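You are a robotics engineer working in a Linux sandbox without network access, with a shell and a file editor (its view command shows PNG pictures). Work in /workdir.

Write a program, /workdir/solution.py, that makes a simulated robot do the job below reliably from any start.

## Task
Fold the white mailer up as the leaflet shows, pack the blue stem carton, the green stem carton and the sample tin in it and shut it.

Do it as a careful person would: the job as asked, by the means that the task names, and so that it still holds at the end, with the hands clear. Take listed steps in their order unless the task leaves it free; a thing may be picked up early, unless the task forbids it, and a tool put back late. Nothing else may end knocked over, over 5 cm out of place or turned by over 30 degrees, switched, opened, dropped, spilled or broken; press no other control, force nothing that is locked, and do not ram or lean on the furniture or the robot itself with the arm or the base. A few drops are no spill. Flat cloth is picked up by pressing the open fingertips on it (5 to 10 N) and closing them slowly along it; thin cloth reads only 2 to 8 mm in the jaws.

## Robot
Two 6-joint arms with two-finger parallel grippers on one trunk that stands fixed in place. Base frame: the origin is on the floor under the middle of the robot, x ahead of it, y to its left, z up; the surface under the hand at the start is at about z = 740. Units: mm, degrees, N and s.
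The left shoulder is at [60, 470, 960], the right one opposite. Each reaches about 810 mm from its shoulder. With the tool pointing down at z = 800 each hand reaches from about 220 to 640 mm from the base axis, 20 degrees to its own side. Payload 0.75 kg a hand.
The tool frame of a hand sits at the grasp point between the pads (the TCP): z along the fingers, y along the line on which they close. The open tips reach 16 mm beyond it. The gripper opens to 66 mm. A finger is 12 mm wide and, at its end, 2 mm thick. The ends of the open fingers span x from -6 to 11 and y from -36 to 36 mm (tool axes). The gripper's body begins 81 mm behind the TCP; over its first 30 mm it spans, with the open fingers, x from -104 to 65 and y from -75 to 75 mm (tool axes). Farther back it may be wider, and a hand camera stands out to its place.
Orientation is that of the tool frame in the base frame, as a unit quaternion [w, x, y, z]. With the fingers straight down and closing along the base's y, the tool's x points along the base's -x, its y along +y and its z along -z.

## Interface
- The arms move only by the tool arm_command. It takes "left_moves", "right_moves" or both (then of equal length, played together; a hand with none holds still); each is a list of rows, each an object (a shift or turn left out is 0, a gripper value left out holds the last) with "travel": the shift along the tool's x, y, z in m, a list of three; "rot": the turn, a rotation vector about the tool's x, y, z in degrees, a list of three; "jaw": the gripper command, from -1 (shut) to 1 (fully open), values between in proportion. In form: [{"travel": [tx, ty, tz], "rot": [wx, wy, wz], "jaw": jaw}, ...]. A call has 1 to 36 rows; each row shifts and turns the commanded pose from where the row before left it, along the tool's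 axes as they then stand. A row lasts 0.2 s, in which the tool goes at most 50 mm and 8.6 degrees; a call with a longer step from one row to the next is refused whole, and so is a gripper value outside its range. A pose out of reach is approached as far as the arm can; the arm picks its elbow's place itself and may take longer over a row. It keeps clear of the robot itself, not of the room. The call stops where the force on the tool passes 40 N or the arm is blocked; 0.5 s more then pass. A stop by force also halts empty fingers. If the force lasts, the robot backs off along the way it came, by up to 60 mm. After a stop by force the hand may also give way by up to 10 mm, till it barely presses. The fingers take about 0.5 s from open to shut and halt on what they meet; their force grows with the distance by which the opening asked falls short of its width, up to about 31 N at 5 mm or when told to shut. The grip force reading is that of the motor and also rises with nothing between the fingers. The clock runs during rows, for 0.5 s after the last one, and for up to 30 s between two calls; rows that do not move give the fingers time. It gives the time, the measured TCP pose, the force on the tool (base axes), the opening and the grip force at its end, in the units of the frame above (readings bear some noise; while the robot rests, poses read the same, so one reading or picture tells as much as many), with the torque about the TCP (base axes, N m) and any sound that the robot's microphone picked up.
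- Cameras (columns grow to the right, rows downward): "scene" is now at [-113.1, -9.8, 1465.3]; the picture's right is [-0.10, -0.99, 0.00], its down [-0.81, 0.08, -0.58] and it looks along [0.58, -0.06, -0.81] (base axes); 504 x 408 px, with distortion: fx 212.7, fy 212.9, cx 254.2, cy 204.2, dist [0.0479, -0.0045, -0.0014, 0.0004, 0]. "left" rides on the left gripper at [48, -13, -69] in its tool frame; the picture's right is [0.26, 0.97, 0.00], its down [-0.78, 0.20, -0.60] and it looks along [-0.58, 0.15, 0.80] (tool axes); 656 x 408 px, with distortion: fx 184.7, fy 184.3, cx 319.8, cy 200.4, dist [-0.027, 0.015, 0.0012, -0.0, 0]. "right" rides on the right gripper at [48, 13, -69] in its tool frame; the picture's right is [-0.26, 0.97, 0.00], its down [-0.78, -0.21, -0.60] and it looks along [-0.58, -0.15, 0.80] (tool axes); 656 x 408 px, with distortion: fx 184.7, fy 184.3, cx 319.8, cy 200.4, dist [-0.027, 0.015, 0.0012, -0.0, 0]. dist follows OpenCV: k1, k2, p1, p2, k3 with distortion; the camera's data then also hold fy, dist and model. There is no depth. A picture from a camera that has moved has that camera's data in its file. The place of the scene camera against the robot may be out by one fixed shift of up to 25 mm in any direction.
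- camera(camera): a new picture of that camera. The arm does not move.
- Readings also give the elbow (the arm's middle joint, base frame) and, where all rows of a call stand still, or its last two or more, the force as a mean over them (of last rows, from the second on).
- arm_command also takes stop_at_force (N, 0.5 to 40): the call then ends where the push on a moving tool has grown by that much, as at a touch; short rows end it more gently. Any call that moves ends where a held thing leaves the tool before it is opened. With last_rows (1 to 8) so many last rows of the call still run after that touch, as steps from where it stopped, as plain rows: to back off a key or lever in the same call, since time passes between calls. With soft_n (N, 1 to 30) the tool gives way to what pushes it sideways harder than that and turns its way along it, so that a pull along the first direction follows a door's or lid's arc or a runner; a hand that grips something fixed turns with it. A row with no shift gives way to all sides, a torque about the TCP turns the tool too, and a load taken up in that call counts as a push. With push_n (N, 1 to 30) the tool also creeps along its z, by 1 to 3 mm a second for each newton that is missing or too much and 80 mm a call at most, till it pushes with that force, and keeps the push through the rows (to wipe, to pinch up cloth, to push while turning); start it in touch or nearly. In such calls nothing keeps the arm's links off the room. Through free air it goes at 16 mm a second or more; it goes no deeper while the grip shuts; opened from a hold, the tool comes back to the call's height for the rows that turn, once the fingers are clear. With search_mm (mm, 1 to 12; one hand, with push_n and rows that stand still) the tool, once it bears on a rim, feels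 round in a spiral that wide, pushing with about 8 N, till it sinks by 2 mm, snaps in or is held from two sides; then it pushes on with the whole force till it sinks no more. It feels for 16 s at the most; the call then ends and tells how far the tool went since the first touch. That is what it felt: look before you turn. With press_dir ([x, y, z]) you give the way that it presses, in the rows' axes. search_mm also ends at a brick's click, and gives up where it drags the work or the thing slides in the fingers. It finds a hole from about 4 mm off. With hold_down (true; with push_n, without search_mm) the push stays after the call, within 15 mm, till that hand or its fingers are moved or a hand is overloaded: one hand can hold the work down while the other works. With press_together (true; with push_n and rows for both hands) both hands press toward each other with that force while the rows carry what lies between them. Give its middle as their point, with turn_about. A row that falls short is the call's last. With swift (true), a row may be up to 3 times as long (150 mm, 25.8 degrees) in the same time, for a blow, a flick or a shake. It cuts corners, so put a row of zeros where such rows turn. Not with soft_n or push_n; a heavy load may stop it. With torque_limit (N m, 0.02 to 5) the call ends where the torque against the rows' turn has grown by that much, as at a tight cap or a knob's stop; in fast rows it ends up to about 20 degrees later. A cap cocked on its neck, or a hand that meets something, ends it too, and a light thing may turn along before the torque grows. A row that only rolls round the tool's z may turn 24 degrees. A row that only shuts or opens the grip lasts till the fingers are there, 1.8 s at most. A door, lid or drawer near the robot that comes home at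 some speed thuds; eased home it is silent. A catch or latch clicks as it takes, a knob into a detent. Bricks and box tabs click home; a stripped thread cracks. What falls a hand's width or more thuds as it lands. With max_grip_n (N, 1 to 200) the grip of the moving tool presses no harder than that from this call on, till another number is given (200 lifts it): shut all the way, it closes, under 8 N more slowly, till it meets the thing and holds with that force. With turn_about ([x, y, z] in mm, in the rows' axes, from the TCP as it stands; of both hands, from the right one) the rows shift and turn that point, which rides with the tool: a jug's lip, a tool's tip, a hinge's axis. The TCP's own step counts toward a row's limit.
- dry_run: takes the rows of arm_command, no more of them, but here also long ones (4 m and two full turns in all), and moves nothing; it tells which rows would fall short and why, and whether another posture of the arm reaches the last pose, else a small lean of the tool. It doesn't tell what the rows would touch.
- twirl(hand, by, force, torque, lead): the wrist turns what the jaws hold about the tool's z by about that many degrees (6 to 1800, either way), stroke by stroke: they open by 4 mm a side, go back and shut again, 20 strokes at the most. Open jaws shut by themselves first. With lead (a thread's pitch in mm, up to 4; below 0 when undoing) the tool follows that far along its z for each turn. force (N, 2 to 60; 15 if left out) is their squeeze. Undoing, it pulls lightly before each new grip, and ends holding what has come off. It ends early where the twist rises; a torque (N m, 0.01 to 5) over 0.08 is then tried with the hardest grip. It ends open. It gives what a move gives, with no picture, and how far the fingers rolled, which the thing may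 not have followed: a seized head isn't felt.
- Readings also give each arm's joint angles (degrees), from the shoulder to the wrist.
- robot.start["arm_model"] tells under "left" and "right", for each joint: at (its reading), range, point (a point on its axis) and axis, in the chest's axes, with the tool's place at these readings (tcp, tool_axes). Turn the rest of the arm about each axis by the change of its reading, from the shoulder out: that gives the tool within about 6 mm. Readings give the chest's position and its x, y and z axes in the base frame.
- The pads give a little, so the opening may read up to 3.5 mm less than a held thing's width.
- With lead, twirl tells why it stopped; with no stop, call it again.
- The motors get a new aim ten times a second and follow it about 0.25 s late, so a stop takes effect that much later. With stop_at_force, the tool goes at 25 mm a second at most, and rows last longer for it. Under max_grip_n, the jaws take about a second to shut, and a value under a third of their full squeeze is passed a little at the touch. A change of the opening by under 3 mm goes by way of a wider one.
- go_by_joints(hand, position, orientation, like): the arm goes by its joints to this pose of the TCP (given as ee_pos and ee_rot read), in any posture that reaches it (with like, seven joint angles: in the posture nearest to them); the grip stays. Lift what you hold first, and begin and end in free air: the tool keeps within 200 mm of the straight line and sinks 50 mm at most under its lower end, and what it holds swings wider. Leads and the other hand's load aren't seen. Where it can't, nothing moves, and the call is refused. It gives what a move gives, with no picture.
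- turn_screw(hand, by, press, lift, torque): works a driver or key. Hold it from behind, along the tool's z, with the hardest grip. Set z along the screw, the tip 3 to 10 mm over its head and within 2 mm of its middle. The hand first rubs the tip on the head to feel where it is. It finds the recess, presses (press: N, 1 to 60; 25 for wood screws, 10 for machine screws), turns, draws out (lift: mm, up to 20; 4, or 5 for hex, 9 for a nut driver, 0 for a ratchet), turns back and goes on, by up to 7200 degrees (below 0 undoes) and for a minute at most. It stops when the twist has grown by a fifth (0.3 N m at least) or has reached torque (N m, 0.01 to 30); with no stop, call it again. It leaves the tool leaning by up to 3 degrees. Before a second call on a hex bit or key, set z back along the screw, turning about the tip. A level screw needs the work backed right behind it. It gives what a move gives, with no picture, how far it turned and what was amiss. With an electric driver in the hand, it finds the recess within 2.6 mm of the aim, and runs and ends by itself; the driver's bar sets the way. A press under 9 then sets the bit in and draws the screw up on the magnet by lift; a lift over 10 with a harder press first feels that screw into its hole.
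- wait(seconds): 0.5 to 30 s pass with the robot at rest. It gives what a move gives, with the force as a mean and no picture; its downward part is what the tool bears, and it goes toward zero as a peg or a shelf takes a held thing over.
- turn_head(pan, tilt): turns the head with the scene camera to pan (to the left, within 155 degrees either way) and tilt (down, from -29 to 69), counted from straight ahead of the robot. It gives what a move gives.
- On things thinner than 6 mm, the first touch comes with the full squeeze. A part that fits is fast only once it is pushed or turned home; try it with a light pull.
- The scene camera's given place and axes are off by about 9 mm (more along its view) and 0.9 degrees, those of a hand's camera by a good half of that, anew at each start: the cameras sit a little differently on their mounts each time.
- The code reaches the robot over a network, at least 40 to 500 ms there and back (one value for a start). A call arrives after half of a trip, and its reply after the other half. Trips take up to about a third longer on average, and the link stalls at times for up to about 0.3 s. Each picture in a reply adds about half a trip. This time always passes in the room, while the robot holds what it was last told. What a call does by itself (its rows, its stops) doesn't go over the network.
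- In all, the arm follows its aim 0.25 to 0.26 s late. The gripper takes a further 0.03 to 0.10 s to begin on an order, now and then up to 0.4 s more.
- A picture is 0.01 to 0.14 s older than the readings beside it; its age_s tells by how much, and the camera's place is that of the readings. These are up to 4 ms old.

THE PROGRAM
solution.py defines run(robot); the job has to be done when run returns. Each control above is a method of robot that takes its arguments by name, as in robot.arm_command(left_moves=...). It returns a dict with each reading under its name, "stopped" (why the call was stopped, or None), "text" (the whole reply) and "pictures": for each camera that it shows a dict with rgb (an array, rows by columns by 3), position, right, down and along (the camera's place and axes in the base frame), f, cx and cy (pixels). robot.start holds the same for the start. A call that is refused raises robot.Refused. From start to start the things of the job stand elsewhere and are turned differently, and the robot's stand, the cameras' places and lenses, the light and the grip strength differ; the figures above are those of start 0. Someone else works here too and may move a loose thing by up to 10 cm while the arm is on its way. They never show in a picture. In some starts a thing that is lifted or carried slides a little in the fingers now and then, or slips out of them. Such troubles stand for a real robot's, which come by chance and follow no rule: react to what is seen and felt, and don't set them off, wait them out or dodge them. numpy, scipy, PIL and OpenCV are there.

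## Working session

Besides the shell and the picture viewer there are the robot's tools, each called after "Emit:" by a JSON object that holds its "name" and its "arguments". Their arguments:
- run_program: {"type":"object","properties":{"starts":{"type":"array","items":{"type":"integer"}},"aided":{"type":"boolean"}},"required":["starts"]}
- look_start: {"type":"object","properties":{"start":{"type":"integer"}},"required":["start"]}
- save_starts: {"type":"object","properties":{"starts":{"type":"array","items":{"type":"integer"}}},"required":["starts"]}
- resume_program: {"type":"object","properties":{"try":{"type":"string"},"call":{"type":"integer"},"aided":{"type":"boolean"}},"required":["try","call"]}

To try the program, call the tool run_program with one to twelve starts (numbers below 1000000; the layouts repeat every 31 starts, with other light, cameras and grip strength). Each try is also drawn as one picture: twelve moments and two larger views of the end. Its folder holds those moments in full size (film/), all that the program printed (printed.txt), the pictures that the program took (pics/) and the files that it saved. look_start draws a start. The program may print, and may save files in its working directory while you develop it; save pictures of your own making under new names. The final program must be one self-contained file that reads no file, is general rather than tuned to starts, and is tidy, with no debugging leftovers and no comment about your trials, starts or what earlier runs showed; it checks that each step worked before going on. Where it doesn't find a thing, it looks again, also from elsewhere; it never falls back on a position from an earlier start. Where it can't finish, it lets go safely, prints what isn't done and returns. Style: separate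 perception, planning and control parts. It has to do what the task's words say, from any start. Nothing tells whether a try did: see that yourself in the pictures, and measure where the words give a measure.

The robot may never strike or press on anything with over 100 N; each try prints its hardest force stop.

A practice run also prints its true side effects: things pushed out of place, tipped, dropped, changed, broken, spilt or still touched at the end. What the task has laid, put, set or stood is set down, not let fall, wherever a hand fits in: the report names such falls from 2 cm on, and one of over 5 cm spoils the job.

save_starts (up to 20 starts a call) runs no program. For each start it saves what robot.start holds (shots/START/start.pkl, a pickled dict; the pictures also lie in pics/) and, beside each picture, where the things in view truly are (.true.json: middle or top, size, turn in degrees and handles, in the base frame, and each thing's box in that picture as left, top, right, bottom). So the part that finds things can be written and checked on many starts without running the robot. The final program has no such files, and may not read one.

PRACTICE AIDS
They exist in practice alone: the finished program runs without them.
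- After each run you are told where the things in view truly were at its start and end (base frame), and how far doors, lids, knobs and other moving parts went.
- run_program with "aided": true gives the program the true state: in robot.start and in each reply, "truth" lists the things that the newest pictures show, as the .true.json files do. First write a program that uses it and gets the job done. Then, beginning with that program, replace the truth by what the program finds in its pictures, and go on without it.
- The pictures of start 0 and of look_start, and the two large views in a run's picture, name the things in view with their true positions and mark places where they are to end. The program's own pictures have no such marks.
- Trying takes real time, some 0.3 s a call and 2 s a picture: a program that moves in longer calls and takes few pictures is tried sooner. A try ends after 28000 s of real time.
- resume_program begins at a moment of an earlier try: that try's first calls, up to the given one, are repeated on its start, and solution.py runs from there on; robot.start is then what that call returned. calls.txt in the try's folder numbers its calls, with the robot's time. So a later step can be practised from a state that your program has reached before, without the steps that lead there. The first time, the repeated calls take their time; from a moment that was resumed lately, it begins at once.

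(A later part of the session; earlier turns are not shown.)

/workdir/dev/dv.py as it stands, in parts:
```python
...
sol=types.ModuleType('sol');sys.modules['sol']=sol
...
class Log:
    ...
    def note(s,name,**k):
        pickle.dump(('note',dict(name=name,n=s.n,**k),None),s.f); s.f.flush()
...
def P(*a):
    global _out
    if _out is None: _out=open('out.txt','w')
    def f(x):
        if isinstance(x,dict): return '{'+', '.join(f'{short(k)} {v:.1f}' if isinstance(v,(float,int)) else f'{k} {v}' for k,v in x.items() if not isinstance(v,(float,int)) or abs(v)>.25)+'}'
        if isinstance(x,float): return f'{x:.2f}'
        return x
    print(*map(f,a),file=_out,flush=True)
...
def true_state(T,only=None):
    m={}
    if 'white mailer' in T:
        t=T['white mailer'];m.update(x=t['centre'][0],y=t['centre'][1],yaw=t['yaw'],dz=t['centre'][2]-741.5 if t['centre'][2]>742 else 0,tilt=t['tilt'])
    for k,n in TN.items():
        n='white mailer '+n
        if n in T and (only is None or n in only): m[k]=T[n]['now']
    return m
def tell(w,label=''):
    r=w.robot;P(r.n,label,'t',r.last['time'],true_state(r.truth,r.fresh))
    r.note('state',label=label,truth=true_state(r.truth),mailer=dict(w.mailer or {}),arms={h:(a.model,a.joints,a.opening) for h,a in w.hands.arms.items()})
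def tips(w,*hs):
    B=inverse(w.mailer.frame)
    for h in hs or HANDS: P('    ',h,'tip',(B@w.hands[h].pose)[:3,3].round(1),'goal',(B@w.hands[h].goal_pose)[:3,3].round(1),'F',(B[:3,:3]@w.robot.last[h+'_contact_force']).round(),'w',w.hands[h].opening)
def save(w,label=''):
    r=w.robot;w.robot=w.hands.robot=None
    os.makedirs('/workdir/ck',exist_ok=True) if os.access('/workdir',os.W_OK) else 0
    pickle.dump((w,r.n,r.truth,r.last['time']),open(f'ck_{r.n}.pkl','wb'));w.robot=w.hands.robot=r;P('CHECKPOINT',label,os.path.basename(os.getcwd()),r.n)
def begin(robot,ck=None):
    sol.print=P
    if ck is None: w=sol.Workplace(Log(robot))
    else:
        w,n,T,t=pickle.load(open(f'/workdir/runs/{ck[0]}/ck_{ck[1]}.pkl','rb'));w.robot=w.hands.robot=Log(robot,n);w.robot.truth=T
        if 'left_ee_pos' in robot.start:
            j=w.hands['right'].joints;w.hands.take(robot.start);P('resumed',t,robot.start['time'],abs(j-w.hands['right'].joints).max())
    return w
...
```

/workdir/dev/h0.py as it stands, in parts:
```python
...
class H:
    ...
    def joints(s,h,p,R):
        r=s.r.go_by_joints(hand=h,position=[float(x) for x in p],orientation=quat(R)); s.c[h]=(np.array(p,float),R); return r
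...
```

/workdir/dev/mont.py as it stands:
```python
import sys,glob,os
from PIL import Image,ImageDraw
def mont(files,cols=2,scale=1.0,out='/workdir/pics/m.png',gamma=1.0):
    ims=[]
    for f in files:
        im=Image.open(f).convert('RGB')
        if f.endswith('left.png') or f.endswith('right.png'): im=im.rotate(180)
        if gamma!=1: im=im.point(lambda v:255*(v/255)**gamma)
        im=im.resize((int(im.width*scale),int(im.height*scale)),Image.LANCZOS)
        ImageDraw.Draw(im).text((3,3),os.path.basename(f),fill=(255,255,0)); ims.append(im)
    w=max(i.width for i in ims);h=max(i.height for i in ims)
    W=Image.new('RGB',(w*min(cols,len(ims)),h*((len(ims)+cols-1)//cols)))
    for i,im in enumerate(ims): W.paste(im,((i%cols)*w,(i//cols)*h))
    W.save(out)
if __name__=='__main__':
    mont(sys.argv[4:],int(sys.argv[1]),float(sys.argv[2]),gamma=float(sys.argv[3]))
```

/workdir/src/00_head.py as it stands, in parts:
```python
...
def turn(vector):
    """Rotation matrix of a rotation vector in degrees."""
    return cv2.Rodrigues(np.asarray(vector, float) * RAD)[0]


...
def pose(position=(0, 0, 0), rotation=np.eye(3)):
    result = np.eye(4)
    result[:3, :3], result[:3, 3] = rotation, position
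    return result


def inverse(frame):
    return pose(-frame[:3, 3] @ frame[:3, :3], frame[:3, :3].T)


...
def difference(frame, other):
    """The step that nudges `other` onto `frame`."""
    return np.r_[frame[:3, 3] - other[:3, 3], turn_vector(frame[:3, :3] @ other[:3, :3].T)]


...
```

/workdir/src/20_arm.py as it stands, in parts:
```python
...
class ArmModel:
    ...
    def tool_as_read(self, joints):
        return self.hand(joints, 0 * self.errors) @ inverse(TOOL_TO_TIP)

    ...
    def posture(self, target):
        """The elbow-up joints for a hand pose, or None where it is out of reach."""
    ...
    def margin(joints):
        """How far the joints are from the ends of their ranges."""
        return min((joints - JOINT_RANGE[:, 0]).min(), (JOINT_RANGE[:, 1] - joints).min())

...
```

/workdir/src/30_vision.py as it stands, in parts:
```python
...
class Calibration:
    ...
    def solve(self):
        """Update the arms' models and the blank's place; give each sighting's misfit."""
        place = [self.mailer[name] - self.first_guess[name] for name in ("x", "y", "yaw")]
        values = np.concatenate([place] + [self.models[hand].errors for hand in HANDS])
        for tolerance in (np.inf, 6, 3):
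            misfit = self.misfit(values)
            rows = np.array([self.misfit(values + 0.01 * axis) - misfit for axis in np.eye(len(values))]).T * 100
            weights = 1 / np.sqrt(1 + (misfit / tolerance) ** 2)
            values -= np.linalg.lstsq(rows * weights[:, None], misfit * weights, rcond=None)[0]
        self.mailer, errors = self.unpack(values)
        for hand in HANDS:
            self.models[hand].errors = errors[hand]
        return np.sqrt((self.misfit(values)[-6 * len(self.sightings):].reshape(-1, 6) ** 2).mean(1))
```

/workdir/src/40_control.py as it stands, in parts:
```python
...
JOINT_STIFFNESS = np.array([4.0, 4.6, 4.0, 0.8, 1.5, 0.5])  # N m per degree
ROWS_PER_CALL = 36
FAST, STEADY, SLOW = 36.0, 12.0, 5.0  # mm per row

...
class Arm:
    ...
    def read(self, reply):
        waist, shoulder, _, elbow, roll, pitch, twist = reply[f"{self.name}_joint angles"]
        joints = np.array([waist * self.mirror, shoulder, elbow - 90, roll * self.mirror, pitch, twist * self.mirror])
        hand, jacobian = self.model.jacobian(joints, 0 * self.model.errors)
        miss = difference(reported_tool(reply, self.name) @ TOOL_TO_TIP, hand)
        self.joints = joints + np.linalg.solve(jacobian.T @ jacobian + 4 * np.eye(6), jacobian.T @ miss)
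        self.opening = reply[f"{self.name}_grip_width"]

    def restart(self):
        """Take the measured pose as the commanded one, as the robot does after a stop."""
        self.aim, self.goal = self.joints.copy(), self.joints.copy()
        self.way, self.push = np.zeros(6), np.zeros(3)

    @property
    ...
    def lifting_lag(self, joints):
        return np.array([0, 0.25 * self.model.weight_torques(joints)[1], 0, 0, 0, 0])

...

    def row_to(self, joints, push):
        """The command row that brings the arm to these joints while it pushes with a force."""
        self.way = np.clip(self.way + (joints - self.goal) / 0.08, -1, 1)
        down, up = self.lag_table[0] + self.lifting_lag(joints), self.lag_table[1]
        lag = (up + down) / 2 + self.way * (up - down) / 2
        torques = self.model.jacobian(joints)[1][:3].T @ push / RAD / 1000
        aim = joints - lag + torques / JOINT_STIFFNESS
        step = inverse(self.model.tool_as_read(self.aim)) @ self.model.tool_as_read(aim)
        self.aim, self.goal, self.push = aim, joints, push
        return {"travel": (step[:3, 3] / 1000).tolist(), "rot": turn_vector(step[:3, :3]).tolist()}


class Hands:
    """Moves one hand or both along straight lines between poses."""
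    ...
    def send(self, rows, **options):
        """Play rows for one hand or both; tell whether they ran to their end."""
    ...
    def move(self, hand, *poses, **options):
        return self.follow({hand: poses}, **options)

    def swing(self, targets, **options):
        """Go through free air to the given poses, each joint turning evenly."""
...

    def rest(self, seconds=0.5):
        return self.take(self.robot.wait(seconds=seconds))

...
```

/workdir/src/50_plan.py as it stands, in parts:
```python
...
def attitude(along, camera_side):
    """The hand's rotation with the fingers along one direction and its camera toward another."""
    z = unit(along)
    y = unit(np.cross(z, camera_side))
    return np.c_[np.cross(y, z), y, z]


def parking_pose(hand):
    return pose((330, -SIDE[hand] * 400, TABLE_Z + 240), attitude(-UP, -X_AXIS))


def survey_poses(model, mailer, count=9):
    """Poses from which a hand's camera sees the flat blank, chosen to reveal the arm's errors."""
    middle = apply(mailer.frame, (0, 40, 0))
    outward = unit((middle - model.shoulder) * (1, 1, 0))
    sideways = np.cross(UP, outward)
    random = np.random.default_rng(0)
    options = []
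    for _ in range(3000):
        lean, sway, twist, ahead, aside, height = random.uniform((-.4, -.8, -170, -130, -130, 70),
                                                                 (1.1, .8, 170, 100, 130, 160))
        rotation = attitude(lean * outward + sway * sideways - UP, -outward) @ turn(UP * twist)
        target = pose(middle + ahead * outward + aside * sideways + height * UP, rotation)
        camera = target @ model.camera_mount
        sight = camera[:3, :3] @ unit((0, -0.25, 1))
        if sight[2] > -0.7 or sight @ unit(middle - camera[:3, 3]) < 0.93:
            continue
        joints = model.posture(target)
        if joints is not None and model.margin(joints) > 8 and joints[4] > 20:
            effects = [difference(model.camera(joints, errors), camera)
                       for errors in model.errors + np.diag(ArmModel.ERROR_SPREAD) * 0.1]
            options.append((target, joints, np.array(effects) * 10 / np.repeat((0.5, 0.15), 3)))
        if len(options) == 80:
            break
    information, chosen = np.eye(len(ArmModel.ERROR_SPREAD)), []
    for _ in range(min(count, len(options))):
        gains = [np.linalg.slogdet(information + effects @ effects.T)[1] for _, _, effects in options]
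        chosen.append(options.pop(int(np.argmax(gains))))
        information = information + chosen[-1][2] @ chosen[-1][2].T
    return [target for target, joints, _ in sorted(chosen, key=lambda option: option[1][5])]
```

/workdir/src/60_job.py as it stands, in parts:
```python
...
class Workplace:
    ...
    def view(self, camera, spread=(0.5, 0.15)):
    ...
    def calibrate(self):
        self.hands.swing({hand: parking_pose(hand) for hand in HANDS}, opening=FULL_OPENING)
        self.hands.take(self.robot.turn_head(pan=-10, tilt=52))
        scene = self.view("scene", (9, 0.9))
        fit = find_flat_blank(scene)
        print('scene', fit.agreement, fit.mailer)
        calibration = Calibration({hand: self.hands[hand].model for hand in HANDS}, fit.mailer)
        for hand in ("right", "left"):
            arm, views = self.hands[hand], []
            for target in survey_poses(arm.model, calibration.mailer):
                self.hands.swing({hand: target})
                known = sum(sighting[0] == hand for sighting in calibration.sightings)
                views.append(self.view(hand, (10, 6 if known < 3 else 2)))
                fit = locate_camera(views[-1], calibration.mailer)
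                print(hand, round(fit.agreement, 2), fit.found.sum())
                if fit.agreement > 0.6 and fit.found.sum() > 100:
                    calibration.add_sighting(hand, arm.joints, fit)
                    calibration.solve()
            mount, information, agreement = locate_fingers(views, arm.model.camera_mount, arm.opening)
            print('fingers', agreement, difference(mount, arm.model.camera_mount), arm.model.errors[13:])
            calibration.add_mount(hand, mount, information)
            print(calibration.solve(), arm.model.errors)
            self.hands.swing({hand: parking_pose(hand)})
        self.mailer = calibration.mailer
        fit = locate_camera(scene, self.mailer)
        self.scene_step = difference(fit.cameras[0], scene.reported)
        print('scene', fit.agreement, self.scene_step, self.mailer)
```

Emit:
{"name": "run_program", "arguments": {"starts": [0], "aided": true}}

```text
start 0: the program ran to its end; ended at 186 s after 69 calls; force stops 0; side effects: none; picture: runs/007_start0/film.png
truly, at the start (base frame, mm): white mailer middle [350.0, -94.0, 741.0], turned -97.0 degrees; blue stem carton middle [372.0, 167.0, 749.0], turned -6.0 degrees; white mailer inside top [354.0, -94.0, 743.0], turned -97.0 degrees; green stem carton middle [378.0, -355.0, 749.0], turned 40.0 degrees; sample tin middle [520.0, -342.0, 748.0], turned -61.0 degrees; white mailer left front ear middle [279.0, 24.0, 741.0], turned to -0.0 degrees (shut 90.0, open 0.0); white mailer front wall middle [265.0, -83.0, 741.0], turned to 0.0 degrees (shut 90.0, open 0.0); white mailer left outer wall middle [364.0, 25.0, 741.0], turned to -0.0 degrees (shut 90.0, open 0.0); white mailer left wall top middle [369.0,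 60.0, 741.0], turned to 0.0 degrees (shut 90.0, open 0.0); white mailer right inner wall middle [327.0, -281.0, 741.0], turned to 0.0 degrees (shut 90.0, open 0.0); white mailer left inner wall middle [373.0, 94.0, 741.0], turned to 0.0 degrees (shut 90.0, open 0.0); white mailer right wall top middle [331.0, -247.0, 741.0], turned to 0.0 degrees (shut 90.0, open 0.0); white mailer right back ear middle [420.0, -212.0, 741.0], turned to 0.0 degrees (shut 90.0, open 0.0); white mailer left back ear middle [446.0, 4.0, 741.0], turned to 0.0 degrees (shut 90.0, open 0.0); white mailer right outer wall middle [335.0, -213.0, 741.0], turned to -0.0 degrees (shut 90.0, open 0.0); white mailer back wall middle [435.0, -104.0, 741.0], turned to -0.0 degrees (shut 90.0, open 0.0)
truly, at the end (base frame, mm): white mailer middle [350.0, -94.0, 741.0], turned -97.0 degrees; blue stem carton middle [372.0, 167.0, 749.0], turned -6.0 degrees; white mailer inside top [354.0, -94.0, 743.0], turned -97.0 degrees; green stem carton middle [378.0, -355.0, 749.0], turned 40.0 degrees; sample tin middle [520.0, -342.0, 748.0], turned -61.0 degrees; white mailer right inner wall middle [327.0, -281.0, 741.0], turned to 0.0 degrees (shut 90.0, open 0.0); white mailer right wall top middle [331.0, -247.0, 741.0], turned to 0.0 degrees (shut 90.0, open 0.0); white mailer right outer wall middle [335.0, -213.0, 741.0], turned to -0.0 degrees (shut 90.0, open 0.0); white mailer right front ear middle [253.0, -191.0, 741.0], turned to -0.0 degrees (shut 90.0, open 0.0); white mailer right back ear middle [420.0, -212.0, 741.0], turned to 0.0 degrees (shut 90.0, open 0.0); white mailer left inner wall middle [373.0, 94.0, 741.0], turned to 0.0 degrees (shut 90.0, open 0.0); white mailer right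 lid wing middle [506.0, -214.0, 741.0], turned to 0.0 degrees (shut 90.0, open 0.0); white mailer left wall top middle [369.0, 60.0, 741.0], turned to 0.0 degrees (shut 90.0, open 0.0); white mailer front wall middle [265.0, -83.0, 741.0], turned to 0.0 degrees (shut 90.0, open 0.0); white mailer back wall middle [435.0, -104.0, 741.0], turned to -0.0 degrees (shut 90.0, open 0.0)
truly, parts that move: white mailer left front ear turns from 90 (shut) to 0 (open) degrees: -0 at the start, -0 to -0 on the way, -0 at the end; white mailer front wall turns from 90 (shut) to 0 (open) degrees: 0 at the start, 0 to 0 on the way, 0 at the end; white mailer left outer wall turns from 90 (shut) to 0 (open) degrees: -0 at the start, -0 to -0 on the way, -0 at the end; white mailer left wall top turns from 90 (shut) to 0 (open) degrees: 0 at the start, 0 to 0 on the way, 0 at the end; white mailer right inner wall turns from 90 (shut) to 0 (open) degrees: 0 at the start, 0 to 0 on the way, 0 at the end; white mailer left inner wall turns from 90 (shut) to 0 (open) degrees: 0 at the start, 0 to 0 on the way, 0 at the end; white mailer right wall top turns from 90 (shut) to 0 (open) degrees: 0 at the start, 0 to 0 on the way, 0 at the end; white mailer right back ear turns from 90 (shut) to 0 (open) degrees: 0 at the start, 0 to 0 on the way, 0 at the end
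```

```bash
cd /workdir; cat > o <<'E'
#!/bin/bash
d=$(ls -d /workdir/runs/* | tail -1); n=$(basename $d | cut -d_ -f1); for d in /workdir/runs/${n}_*; do echo "== $d"; cat $d/out.txt; done; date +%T
E
chmod +x o; ./o
```

```text
== /workdir/runs/007_start0
scene 0.98 {x 348.8, y -91.6, z 741.5, yaw -95.9}
right 0.96 315.00
right 0.99 473.00
  >> 13 right hand out of reach, approached as far as the arm can: row 27 (row 27: the arm would meet the robot's body; short by 10.0 mm and 4.0 degrees)
right 1.00 488.00
right 0.99 444.00
right 0.98 341.00
right 1.00 540.00
right 0.99 324.00
right 1.00 498.00
right 0.99 244.00
fingers 0.92 [ 2.18 -2.79 -3.8   0.47 -0.48  0.07] [ 1.59 -2.47 -3.8   0.57  0.33  0.08]
[0.51 0.14 0.49 0.35 0.48 0.27 0.57 0.51 0.22] [-0.21 -0.47 -0.66  3.42  0.24  0.47  0.05 -0.11 -0.85  0.22  0.74  0.14 -0.08  1.32 -2.53 -4.41  0.56  0.36  0.13]
left 0.76 327.00
left 0.95 373.00
left 0.97 420.00
left 0.99 529.00
left 0.99 519.00
left 1.00 566.00
left 1.00 366.00
left 1.00 372.00
left 0.99 344.00
fingers 0.93 [  1.5    0.47 -10.98  -0.31  -0.68  -0.15] [  1.34   0.76 -10.64  -0.27  -0.32  -0.04]
[0.5  0.14 0.5  0.35 0.48 0.26 0.56 0.52 0.23 2.29 0.44 0.35 0.41 0.59 0.41 0.42 0.37 0.48] [  0.39  -0.34  -0.23  -1.47  -0.36  -0.22  -0.3    2.4   -1.27   0.06   0.25   0.29  -0.45   1.12   0.63 -11.23  -0.26  -0.3   -0.1 ]
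scene 0.98 [  3.72   7.28 -16.94  -0.29   0.16  -1.03] {x 351.9, y -92.8, z 741.5, yaw -96.9}
69  t 186.40 {x 350.0, y -94.0, yaw -97.0}
CHECKPOINT  007_start0 69
[[ 0.19 -0.55  0.25 -0.03  0.39  0.43]
 [ 0.07 -0.28 -0.37 -0.03  0.04 -0.04]]
[[-6.93 -0.56  0.51  4.28  0.47  0.6 ]
 [-4.46  0.11 -0.09  1.32 -0.01 -0.07]]
13:41:21
```

```bash
cd /workdir; python3 - <<'E'
s=open('src/50_plan.py').read()
s=s.replace("        if joints is not None and model.margin(joints) > 8 and joints[4] > 20:","        if joints is not None and model.margin(joints) > 8 and joints[4] > 20 and (target[0, 3] > 340 or height > 130):")
open('src/50_plan.py','w').write(s)
s=open('src/60_job.py').read()
s=s.replace("fit.agreement > 0.6 and","fit.agreement > 0.85 and")
open('src/60_job.py','w').write(s)
E
cat > solution.py <<'E'
import sys; sys.path.insert(0,'/workdir/dev')
from dv import *
def run(robot):
    w=begin(robot); w.calibrate(); H=w.hands; H.rest(); tell(w); save(w)
    for h in HANDS: P(w.hands[h].lag_table)
    B=w.mailer.frame
    RL=attitude((.6,.25,-1),(0,-1,0))
    H.swing({'left':B@pose((-20,0,60),RL)},opening=0)
    H.move('left',B@pose((-20,0,8),RL)); tips(w,'left')
    H.move('left',B@pose((-20,0,1.5),RL),pace=3,push=-12*UP); tips(w,'left')
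    R=attitude((-.7,0,-1),(0,-1,0))
    H.swing({'right':B@pose((232,-10,60),R)},opening=0)
    H.move('right',B@pose((232,-10,6),R)); tips(w,'right')
    H.move('right',B@pose((232,-10,-1.5),R),pace=3,push=-3*UP); tips(w,'right')
    w.view('right')
    for x in (222,216,210,200):
        H.move('right',B@pose((x,-10,-1.5),R),pace=3,push=-3*UP); tips(w,'right'); tell(w)
    w.view('right'); H.rest(); save(w)
    def arc(a,r): return B@pose((88.3+r*np.cos(a*RAD),-10,r*np.sin(a*RAD)),R)
    for top in (30,60,90):
        H.move('right',*[arc(a,105) for a in range(5,top+1,5)]); tips(w,'right'); tell(w,f'top {top}')
        H.move('right',*[arc(a,105) for a in range(top,4,-5)]); tell(w)
        H.rest(5); tell(w)
    w.view('right');w.view('left');w.view('scene');H.rest(30);tell(w)
E
```

```text
(no output)
```

Emit:
{"name": "run_program", "arguments": {"starts": [14], "aided": true}}

```text
start 14: the program ran to its end; ended at 240 s after 95 calls; force stops 0; side effects: stem mailer is still touched; picture: runs/008_start14/film.png
truly, at the start (base frame, mm): white mailer middle [390.0, -103.0, 741.0], turned -97.0 degrees; blue stem carton middle [433.0, 169.0, 749.0], turned 9.0 degrees; white mailer inside top [394.0, -104.0, 743.0], turned -97.0 degrees; green stem carton middle [411.0, -459.0, 749.0], turned -29.0 degrees; sample tin middle [474.0, -349.0, 748.0], turned -98.0 degrees; white mailer right inner wall middle [365.0, -291.0, 741.0], turned to 0.0 degrees (shut 90.0, open 0.0); white mailer right wall top middle [370.0, -257.0, 741.0], turned to 0.0 degrees (shut 90.0, open 0.0); white mailer right outer wall middle [374.0, -222.0, 741.0], turned to -0.0 degrees (shut 90.0, open 0.0); white mailer right front ear middle [292.0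, -200.0, 741.0], turned to -0.0 degrees (shut 90.0, open 0.0); white mailer right back ear middle [459.0, -222.0, 741.0], turned to 0.0 degrees (shut 90.0, open 0.0); white mailer left front ear middle [321.0, 16.0, 741.0], turned to -0.0 degrees (shut 90.0, open 0.0); white mailer right lid wing middle [545.0, -225.0, 741.0], turned to 0.0 degrees (shut 90.0, open 0.0); white mailer left outer wall middle [405.0, 16.0, 741.0], turned to -0.0 degrees (shut 90.0, open 0.0); white mailer left wall top middle [410.0, 50.0, 741.0], turned to 0.0 degrees (shut 90.0, open 0.0); white mailer front wall middle [305.0, -92.0, 741.0], turned to 0.0 degrees (shut 90.0, open 0.0); white mailer back wall middle [475.0, -114.0, 741.0], turned to -0.0 degrees (shut 90.0, open 0.0)
truly, at the end (base frame, mm): white mailer middle [395.0, -94.0, 741.0], turned -98.0 degrees; blue stem carton middle [433.0, 169.0, 749.0], turned 9.0 degrees; white mailer inside top [398.0, -94.0, 743.0], turned -98.0 degrees; green stem carton middle [411.0, -459.0, 749.0], turned -29.0 degrees; sample tin middle [474.0, -349.0, 748.0], turned -98.0 degrees; white mailer right inner wall middle [367.0, -281.0, 742.0], turned to 0.7 degrees (shut 90.0, open 0.0); white mailer right wall top middle [372.0, -247.0, 742.0], turned to 0.5 degrees (shut 90.0, open 0.0); white mailer front wall middle [310.0, -81.0, 742.0], turned to 0.2 degrees (shut 90.0, open 0.0); white mailer back wall middle [479.0, -106.0, 742.0], turned to 0.1 degrees (shut 90.0, open 0.0); white mailer right outer wall middle [377.0, -212.0, 741.0], turned to 0.0 degrees (shut 90.0, open 0.0); white mailer left outer wall middle [412.0, 25.0, 742.0], turned to 0.7 degrees (shut 90.0, open 0.0); white mailer left front ear middle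 [327.0, 26.0, 742.0], turned to 0.0 degrees (shut 90.0, open 0.0); white mailer left back ear middle [494.0, 2.0, 742.0], turned to 0.0 degrees (shut 90.0, open 0.0); white mailer right front ear middle [295.0, -189.0, 742.0], turned to 0.1 degrees (shut 90.0, open 0.0); white mailer left wall top middle [417.0, 60.0, 742.0], turned to -0.1 degrees (shut 90.0, open 0.0); white mailer right back ear middle [462.0, -213.0, 742.0], turned to 0.0 degrees (shut 90.0, open 0.0)
truly, parts that move: white mailer right inner wall turns from 90 (shut) to 0 (open) degrees: 0 at the start, -0.1 to 0.8 on the way, 0.7 at the end; white mailer right wall top turns from 90 (shut) to 0 (open) degrees: 0 at the start, -0.1 to 0.5 on the way, 0.5 at the end; white mailer right outer wall turns from 90 (shut) to 0 (open) degrees: -0 at the start, -0 to 0.1 on the way, 0 at the end; white mailer right front ear turns from 90 (shut) to 0 (open) degrees: -0 at the start, -0 to 0.1 on the way, 0.1 at the end; white mailer right back ear turns from 90 (shut) to 0 (open) degrees: 0 at the start, 0 to 0 on the way, 0 at the end; white mailer left front ear turns from 90 (shut) to 0 (open) degrees: -0 at the start, -0 to -0 on the way, 0 at the end; white mailer right lid wing turns from 90 (shut) to 0 (open) degrees: 0 at the start, 0 to 0 on the way, 0 at the end; white mailer left outer wall turns from 90 (shut) to 0 (open) degrees: -0 at the start, -0 to 0.9 on the way, 0.7 at the end
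```

```bash
cd /workdir; ./o | grep -vE '^(left|right) [01]'
```

```text
== /workdir/runs/008_start14
scene 0.96 {x 384.1, y -107.8, z 741.5, yaw -97.8}
fingers 0.91 [ 10.83   2.76 -11.11  -0.09  -0.27   0.92] [ 10.91   2.46 -11.43   0.04   0.3    0.25]
[0.76 0.34 0.37 0.47 0.41 0.32 0.32 0.23 0.65] [  0.13  -0.31  -0.52  -0.42  -0.17   2.58  -0.19  -0.08  -2.31  -0.08   0.35   0.12  -0.31  10.41   3.04 -11.7    0.03   0.33   0.93]
fingers 0.91 [ 3.36 -1.89 -6.4   0.11 -0.65 -0.8 ] [ 3.9  -0.92 -6.09  0.2  -0.41 -0.05]
[0.76 0.34 0.38 0.47 0.4  0.31 0.32 0.22 0.65 0.35 0.48 0.25 0.22 0.42 0.52 0.69 0.25 0.34] [-0.21  0.16 -0.7   2.27  2.41  0.12  0.13 -1.67 -1.53  0.23  0.06 -0.03 -0.28  3.41 -1.49 -6.74  0.21 -0.39 -0.61]
scene 0.96 [6.04 0.51 5.48 0.14 0.85 0.81] {x 390.0, y -100.1, z 741.5, yaw -97.0}
67  t 151.80 {x 390.0, y -103.0, yaw -97.0}
CHECKPOINT  008_start14 67
[[ 0.22 -0.9   0.28  0.    0.4   0.3 ]
 [-0.02 -0.1  -0.32 -0.08 -0.01 -0.14]]
[[ 0.09 -0.34 -0.   -0.01  0.26  0.22]
 [-0.18  0.07 -0.33 -0.09 -0.03 -0.16]]
     left tip [-20.    1.3  12.4] goal [-20.  -0.   8.] F [-13. -12.   6.] w 0.00
     left tip [-20.7   0.6   2.3] goal [-20.   -0.    1.5] F [ 4.  5. 13.] w 0.00
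     right tip [231.5 -10.   10.1] goal [232. -10.   6.] F [ 1. -7.  7.] w 0.00
     right tip [233.  -10.1   0.8] goal [232.  -10.   -1.5] F [ 2. -5.  6.] w 0.00
     right tip [222.4  -9.8  -0.1] goal [222.  -10.   -1.5] F [ 3. -7.  6.] w 0.00
77  t 169.40 {x 390.0, y -103.0, yaw -97.0}
     right tip [219.8  -9.2  -0.7] goal [216.  -10.   -1.5] F [ 8. -5.  6.] w 0.00
78  t 170.60 {x 390.0, y -103.0, yaw -97.0}
     right tip [218.8  -6.8  -0.9] goal [210.  -10.   -1.5] F [18. -5. 13.] w 0.00
79  t 171.70 {x 390.0, y -102.0, yaw -98.0, Louter 0.4}
     right tip [211.6  -3.8  -0.8] goal [200.  -10.   -1.5] F [21. -7. 11.] w 0.00
80  t 173.10 {x 394.0, y -96.0, yaw -98.0, Louter 0.9}
CHECKPOINT  008_start14 82
     right tip [180.7 -10.8  52.2] goal [179.2 -10.   52.5] F [-0. -1. -8.] w 0.00
83 top 30 t 176.30 {x 395.0, y -93.0, yaw -99.0, Louter 0.8, Rtop 0.5, Rinner 0.8}
84  t 178.10 {x 395.0, y -93.0, yaw -99.0, Louter 0.8, Rtop 0.5, Rinner 0.8}
85  t 183.70 {x 395.0, y -93.0, yaw -99.0, Louter 0.8, Rtop 0.5, Rinner 0.8}
     right tip [142.8 -10.3  91.5] goal [140.8 -10.   90.9] F [ 0.  0. -8.] w 0.00
86 top 60 t 186.70 {x 395.0, y -93.0, yaw -99.0, Louter 0.8, Rtop 0.5, Rinner 0.8}
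87  t 189.80 {x 395.0, y -93.0, yaw -99.0, Louter 0.8, Rtop 0.5, Rinner 0.8}
88  t 195.40 {x 395.0, y -93.0, yaw -98.0, Louter 0.8, Rtop 0.5, Rinner 0.8}
     right tip [ 90.3 -10.7 107.6] goal [ 88.3 -10.  105. ] F [ 7. -7.  3.] w 0.00
89 top 90 t 199.60 {x 395.0, y -93.0, yaw -98.0, Louter 0.8, Rtop 0.5, Rinner 0.8}
90  t 203.80 {x 395.0, y -93.0, yaw -98.0, Louter 0.8, Rtop 0.5, Rinner 0.8}
91  t 209.40 {x 395.0, y -93.0, yaw -98.0, Louter 0.8, Rtop 0.5, Rinner 0.7}
95  t 240.40 {x 395.0, y -94.0, yaw -98.0, Louter 0.7, Rtop 0.5, Rinner 0.7}
13:46:09
```

```bash
cd /workdir; python3 dev/mont.py 2 1 0.8 $(ls runs/008_start14/pics/*_right.png | tail -3 | head -2)
```

```text
(no output)
```

View /workdir/pics/m.png

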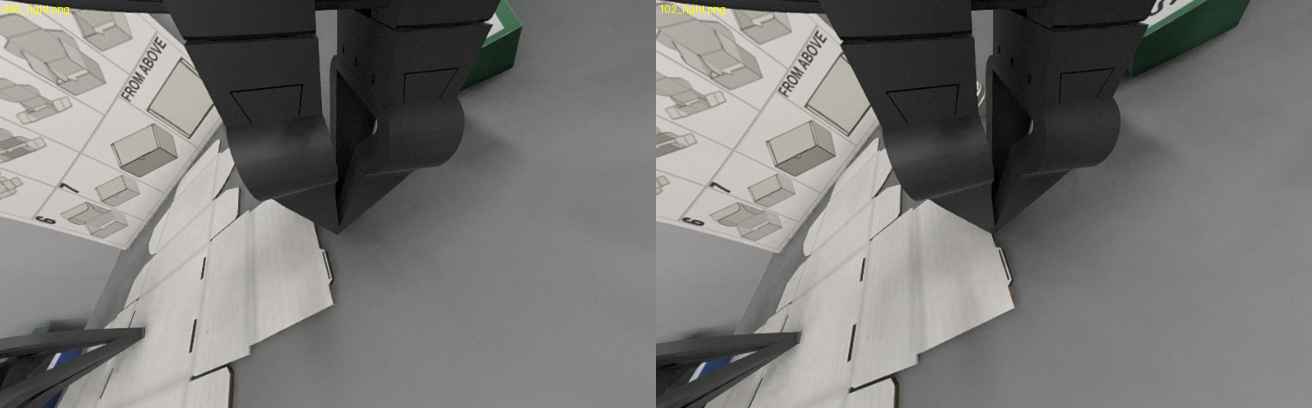

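```bash
cd /workdir; python3 - <<'E'
s=open('src/40_control.py').read()
s=s.replace('''        self.way, self.push = np.zeros(6), np.zeros(3)
''','''        self.way, self.push, self.trim = np.zeros(6), np.zeros(3), np.zeros((2, 6))
''')
s=s.replace('''        down, up = self.lag_table[0] + self.lifting_lag(joints), self.lag_table[1]
''','''        self.trim *= np.exp(-np.abs(joints - self.goal) / TRIM_RANGE)
        down, up = self.lag_table + self.trim + (self.lifting_lag(joints), np.zeros(6))
''')
s=s.replace('''    def row_to(self''','''    def correction(self):
        """The command row that takes out what the last move through free air has missed."""
        wanted = self.goal
        self.trim += np.where([self.way < -0.99, self.way > 0.99], self.joints - wanted, 0)
        self.goal = np.where(np.abs(self.joints - wanted) > FINEST_STEP, self.joints, wanted)
        return self.row_to(wanted, self.push)

    def row_to(self''')
s=s.replace("ROWS_PER_CALL = 36\n","""FINEST_STEP = np.array([0.06, 0.1, 0.15, 0.3, 0.25, 0.5])  # degrees
TRIM_RANGE = np.array([10.0, 20.0, 5.0, 2.0, 2.0, 2.0])  # degrees of travel over which a trim fades
ROWS_PER_CALL = 36
""")
s=s.replace('''    def rest(self''','''    def settle(self, hand, tolerance=1.0, tries=3):
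        """Correct a hand in free air until its fingertips are where they were sent."""
        arm = self[hand]
        for _ in range(tries):
            if np.linalg.norm(difference(arm.pose, arm.goal_pose)[:3]) > tolerance:
                self.send({hand: [arm.correction(), {}]})

    def restart_at(self, hand, target):
        """Go through free air by an absolute command, which makes the commanded pose known."""
        arm = self[hand]
        joints = arm.model.posture(target)
        tool = arm.model.tool_as_read(joints)
        x, y, z, w = Rotation.from_matrix(tool[:3, :3]).as_quat().tolist()
        waist, shoulder, elbow, roll, pitch, twist = (joints * (arm.mirror, 1, 1, arm.mirror, 1, arm.mirror)).tolist()
        way = np.sign(joints - arm.joints)
        self.take(self.robot.go_by_joints(hand=hand, position=tool[:3, 3].tolist(), orientation=[w, x, y, z],
                                          like=[waist, shoulder, 0, elbow + 90, roll, pitch, twist]))
        arm.restart()
        arm.aim, arm.way = joints, way

    def rest(self''')
open('src/40_control.py','w').write(s)
s=open('src/60_job.py').read()
s=s.replace('''        self.hands.swing({hand: parking_pose(hand) for hand in HANDS}, opening=FULL_OPENING)
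''','''        for hand in HANDS:
            self.hands.restart_at(hand, parking_pose(hand))
''')
open('src/60_job.py','w').write(s)
s=open('dev/dv.py').read()
s+='''
_take=sol.Hands.take
def take(self,reply):
    r=_take(self,reply)
    if hasattr(self.robot,'note'): self.robot.note('servo',truth=true_state(self.robot.truth),d={h:(a.goal.copy(),a.aim.copy(),a.way.copy(),a.joints.copy(),a.push.copy(),a.opening) for h,a in self.arms.items()})
    return r
sol.Hands.take=take
'''
open('dev/dv.py','w').write(s)
E
cat > solution.py <<'E'
import sys; sys.path.insert(0,'/workdir/dev')
from dv import *
def run(robot):
    w=begin(robot); w.calibrate(); H=w.hands; H.rest(); tell(w); save(w)
    for h in HANDS: P(w.hands[h].lag_table)
    B=w.mailer.frame
    RL=attitude((.6,.25,-1),(0,-1,0))
    H.swing({'left':B@pose((-20,0,60),RL)},opening=0)
    H.move('left',B@pose((-20,0,8),RL)); tips(w,'left'); H.settle('left'); tips(w,'left')
    H.move('left',B@pose((-20,0,1.5),RL),pace=3,push=-18*UP); tips(w,'left')
    H.swing({'right':B@pose((232,0,60),attitude(-UP,(0,-1,0)))},opening=0)
    def ang(): 
        t=true_state(w.robot.truth); return [t['right '+k] for k in('outer','top','inner')]
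    for op,tilt,over in [(20,0,4),(20,15,4),(20,30,4),(10,42,4),(0,0,4),(0,-15,4),(0,15,4),(20,0,8),(20,20,8),(10,42,8)]:
        R=turn((0,tilt,0))@attitude(-UP,(0,-1,0))
        def at(x,z): return B@pose((x,0,z),R)@pose((0,-op/2,0))
        H.move('right',at(235,25),opening=op)
        w.mailer=Fit([w.view('right')],w.mailer,{'x':5,'y':5,'yaw':2,'right outer':2,'right inner':2}).mailer; B=w.mailer.frame
        P('variant',op,tilt,over,w.mailer); tell(w)
        H.move('right',at(228,6)); H.settle('right')
        H.move('right',at(228,-1.5),pace=3,push=-2*UP)
        def show(): P('   ',(inverse(B)@H['right'].pose@pose((0,-op/2,0)))[:3,3].round(1),ang())
        show()
        H.move('right',at(220-over,-1.5),pace=3,push=-2*UP); show()
        for z in (2,6,14):
            H.move('right',at(220-over-z*.4,z),pace=2); show()
        H.move('right',at(220-over,2),at(235,2),at(235,25)); show()
E
```

```text
(no output)
```

Emit:
{"name": "run_program", "arguments": {"starts": [14], "aided": true}}

```text
start 14: the program ran to its end; ended at 311 s after 193 calls; force stops 7, the hardest at 53 N; side effects: none; picture: runs/009_start14/film.png
truly, at the start (base frame, mm): white mailer middle [390.0, -103.0, 741.0], turned -97.0 degrees; blue stem carton middle [433.0, 169.0, 749.0], turned 9.0 degrees; white mailer inside top [394.0, -104.0, 743.0], turned -97.0 degrees; green stem carton middle [411.0, -459.0, 749.0], turned -29.0 degrees; sample tin middle [474.0, -349.0, 748.0], turned -98.0 degrees; white mailer right inner wall middle [365.0, -291.0, 741.0], turned to 0.0 degrees (shut 90.0, open 0.0); white mailer right wall top middle [370.0, -257.0, 741.0], turned to 0.0 degrees (shut 90.0, open 0.0); white mailer right outer wall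 middle [374.0, -222.0, 741.0], turned to -0.0 degrees (shut 90.0, open 0.0); white mailer right front ear middle [292.0, -200.0, 741.0], turned to -0.0 degrees (shut 90.0, open 0.0); white mailer right back ear middle [459.0, -222.0, 741.0], turned to 0.0 degrees (shut 90.0, open 0.0); white mailer left front ear middle [321.0, 16.0, 741.0], turned to -0.0 degrees (shut 90.0, open 0.0); white mailer right lid wing middle [545.0, -225.0, 741.0], turned to 0.0 degrees (shut 90.0, open 0.0); white mailer left outer wall middle [405.0, 16.0, 741.0], turned to -0.0 degrees (shut 90.0, open 0.0); white mailer left wall top middle [410.0, 50.0, 741.0], turned to 0.0 degrees (shut 90.0, open 0.0); white mailer front wall middle [305.0, -92.0, 741.0], turned to 0.0 degrees (shut 90.0, open 0.0); white mailer back wall middle [475.0, -114.0, 741.0], turned to -0.0 degrees (shut 90.0, open 0.0)
truly, at the end (base frame, mm): white mailer middle [396.0, -80.0, 742.0], turned -99.0 degrees; blue stem carton middle [433.0, 169.0, 749.0], turned 9.0 degrees; white mailer inside top [400.0, -81.0, 743.0], turned -99.0 degrees; green stem carton middle [411.0, -459.0, 749.0], turned -29.0 degrees; sample tin middle [474.0, -349.0, 748.0], turned -98.0 degrees; white mailer right inner wall middle [366.0, -267.0, 742.0], turned to 0.3 degrees (shut 90.0, open 0.0); white mailer front wall middle [312.0, -66.0, 742.0], turned to 0.2 degrees (shut 90.0, open 0.0); white mailer back wall middle [481.0, -94.0, 742.0], turned to -0.0 degrees (shut 90.0, open 0.0); white mailer right wall top middle [371.0, -233.0, 742.0], turned to 0.2 degrees (shut 90.0, open 0.0); white mailer left outer wall middle [416.0, 38.0, 742.0], turned to 0.0 degrees (shut 90.0, open 0.0); white mailer right outer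 wall middle [377.0, -199.0, 742.0], turned to 0.0 degrees (shut 90.0, open 0.0); white mailer left front ear middle [331.0, 41.0, 742.0], turned to 0.0 degrees (shut 90.0, open 0.0); white mailer left back ear middle [497.0, 14.0, 742.0], turned to 0.0 degrees (shut 90.0, open 0.0); white mailer right front ear middle [296.0, -174.0, 742.0], turned to 0.0 degrees (shut 90.0, open 0.0); white mailer right back ear middle [462.0, -201.0, 742.0], turned to 0.0 degrees (shut 90.0, open 0.0); white mailer left wall top middle [421.0, 73.0, 742.0], turned to -0.0 degrees (shut 90.0, open 0.0)
truly, parts that move: white mailer right inner wall turns from 90 (shut) to 0 (open) degrees: 0 at the start, 0 to 5.8 on the way, 0.3 at the end; white mailer right wall top turns from 90 (shut) to 0 (open) degrees: 0 at the start, 0 to 5.3 on the way, 0.2 at the end; white mailer right outer wall turns from 90 (shut) to 0 (open) degrees: -0 at the start, -0 to 0.3 on the way, 0 at the end; white mailer right front ear turns from 90 (shut) to 0 (open) degrees: -0 at the start, -0 to -0 on the way, 0 at the end; white mailer right back ear turns from 90 (shut) to 0 (open) degrees: 0 at the start, 0 to 0 on the way, 0 at the end; white mailer left front ear turns from 90 (shut) to 0 (open) degrees: -0 at the start, -0 to -0 on the way, 0 at the end; white mailer right lid wing turns from 90 (shut) to 0 (open) degrees: 0 at the start, 0 to 0 on the way, 0 at the end; white mailer left outer wall turns from 90 (shut) to 0 (open) degrees: -0 at the start, -0 to 0.2 on the way, 0 at the end
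```

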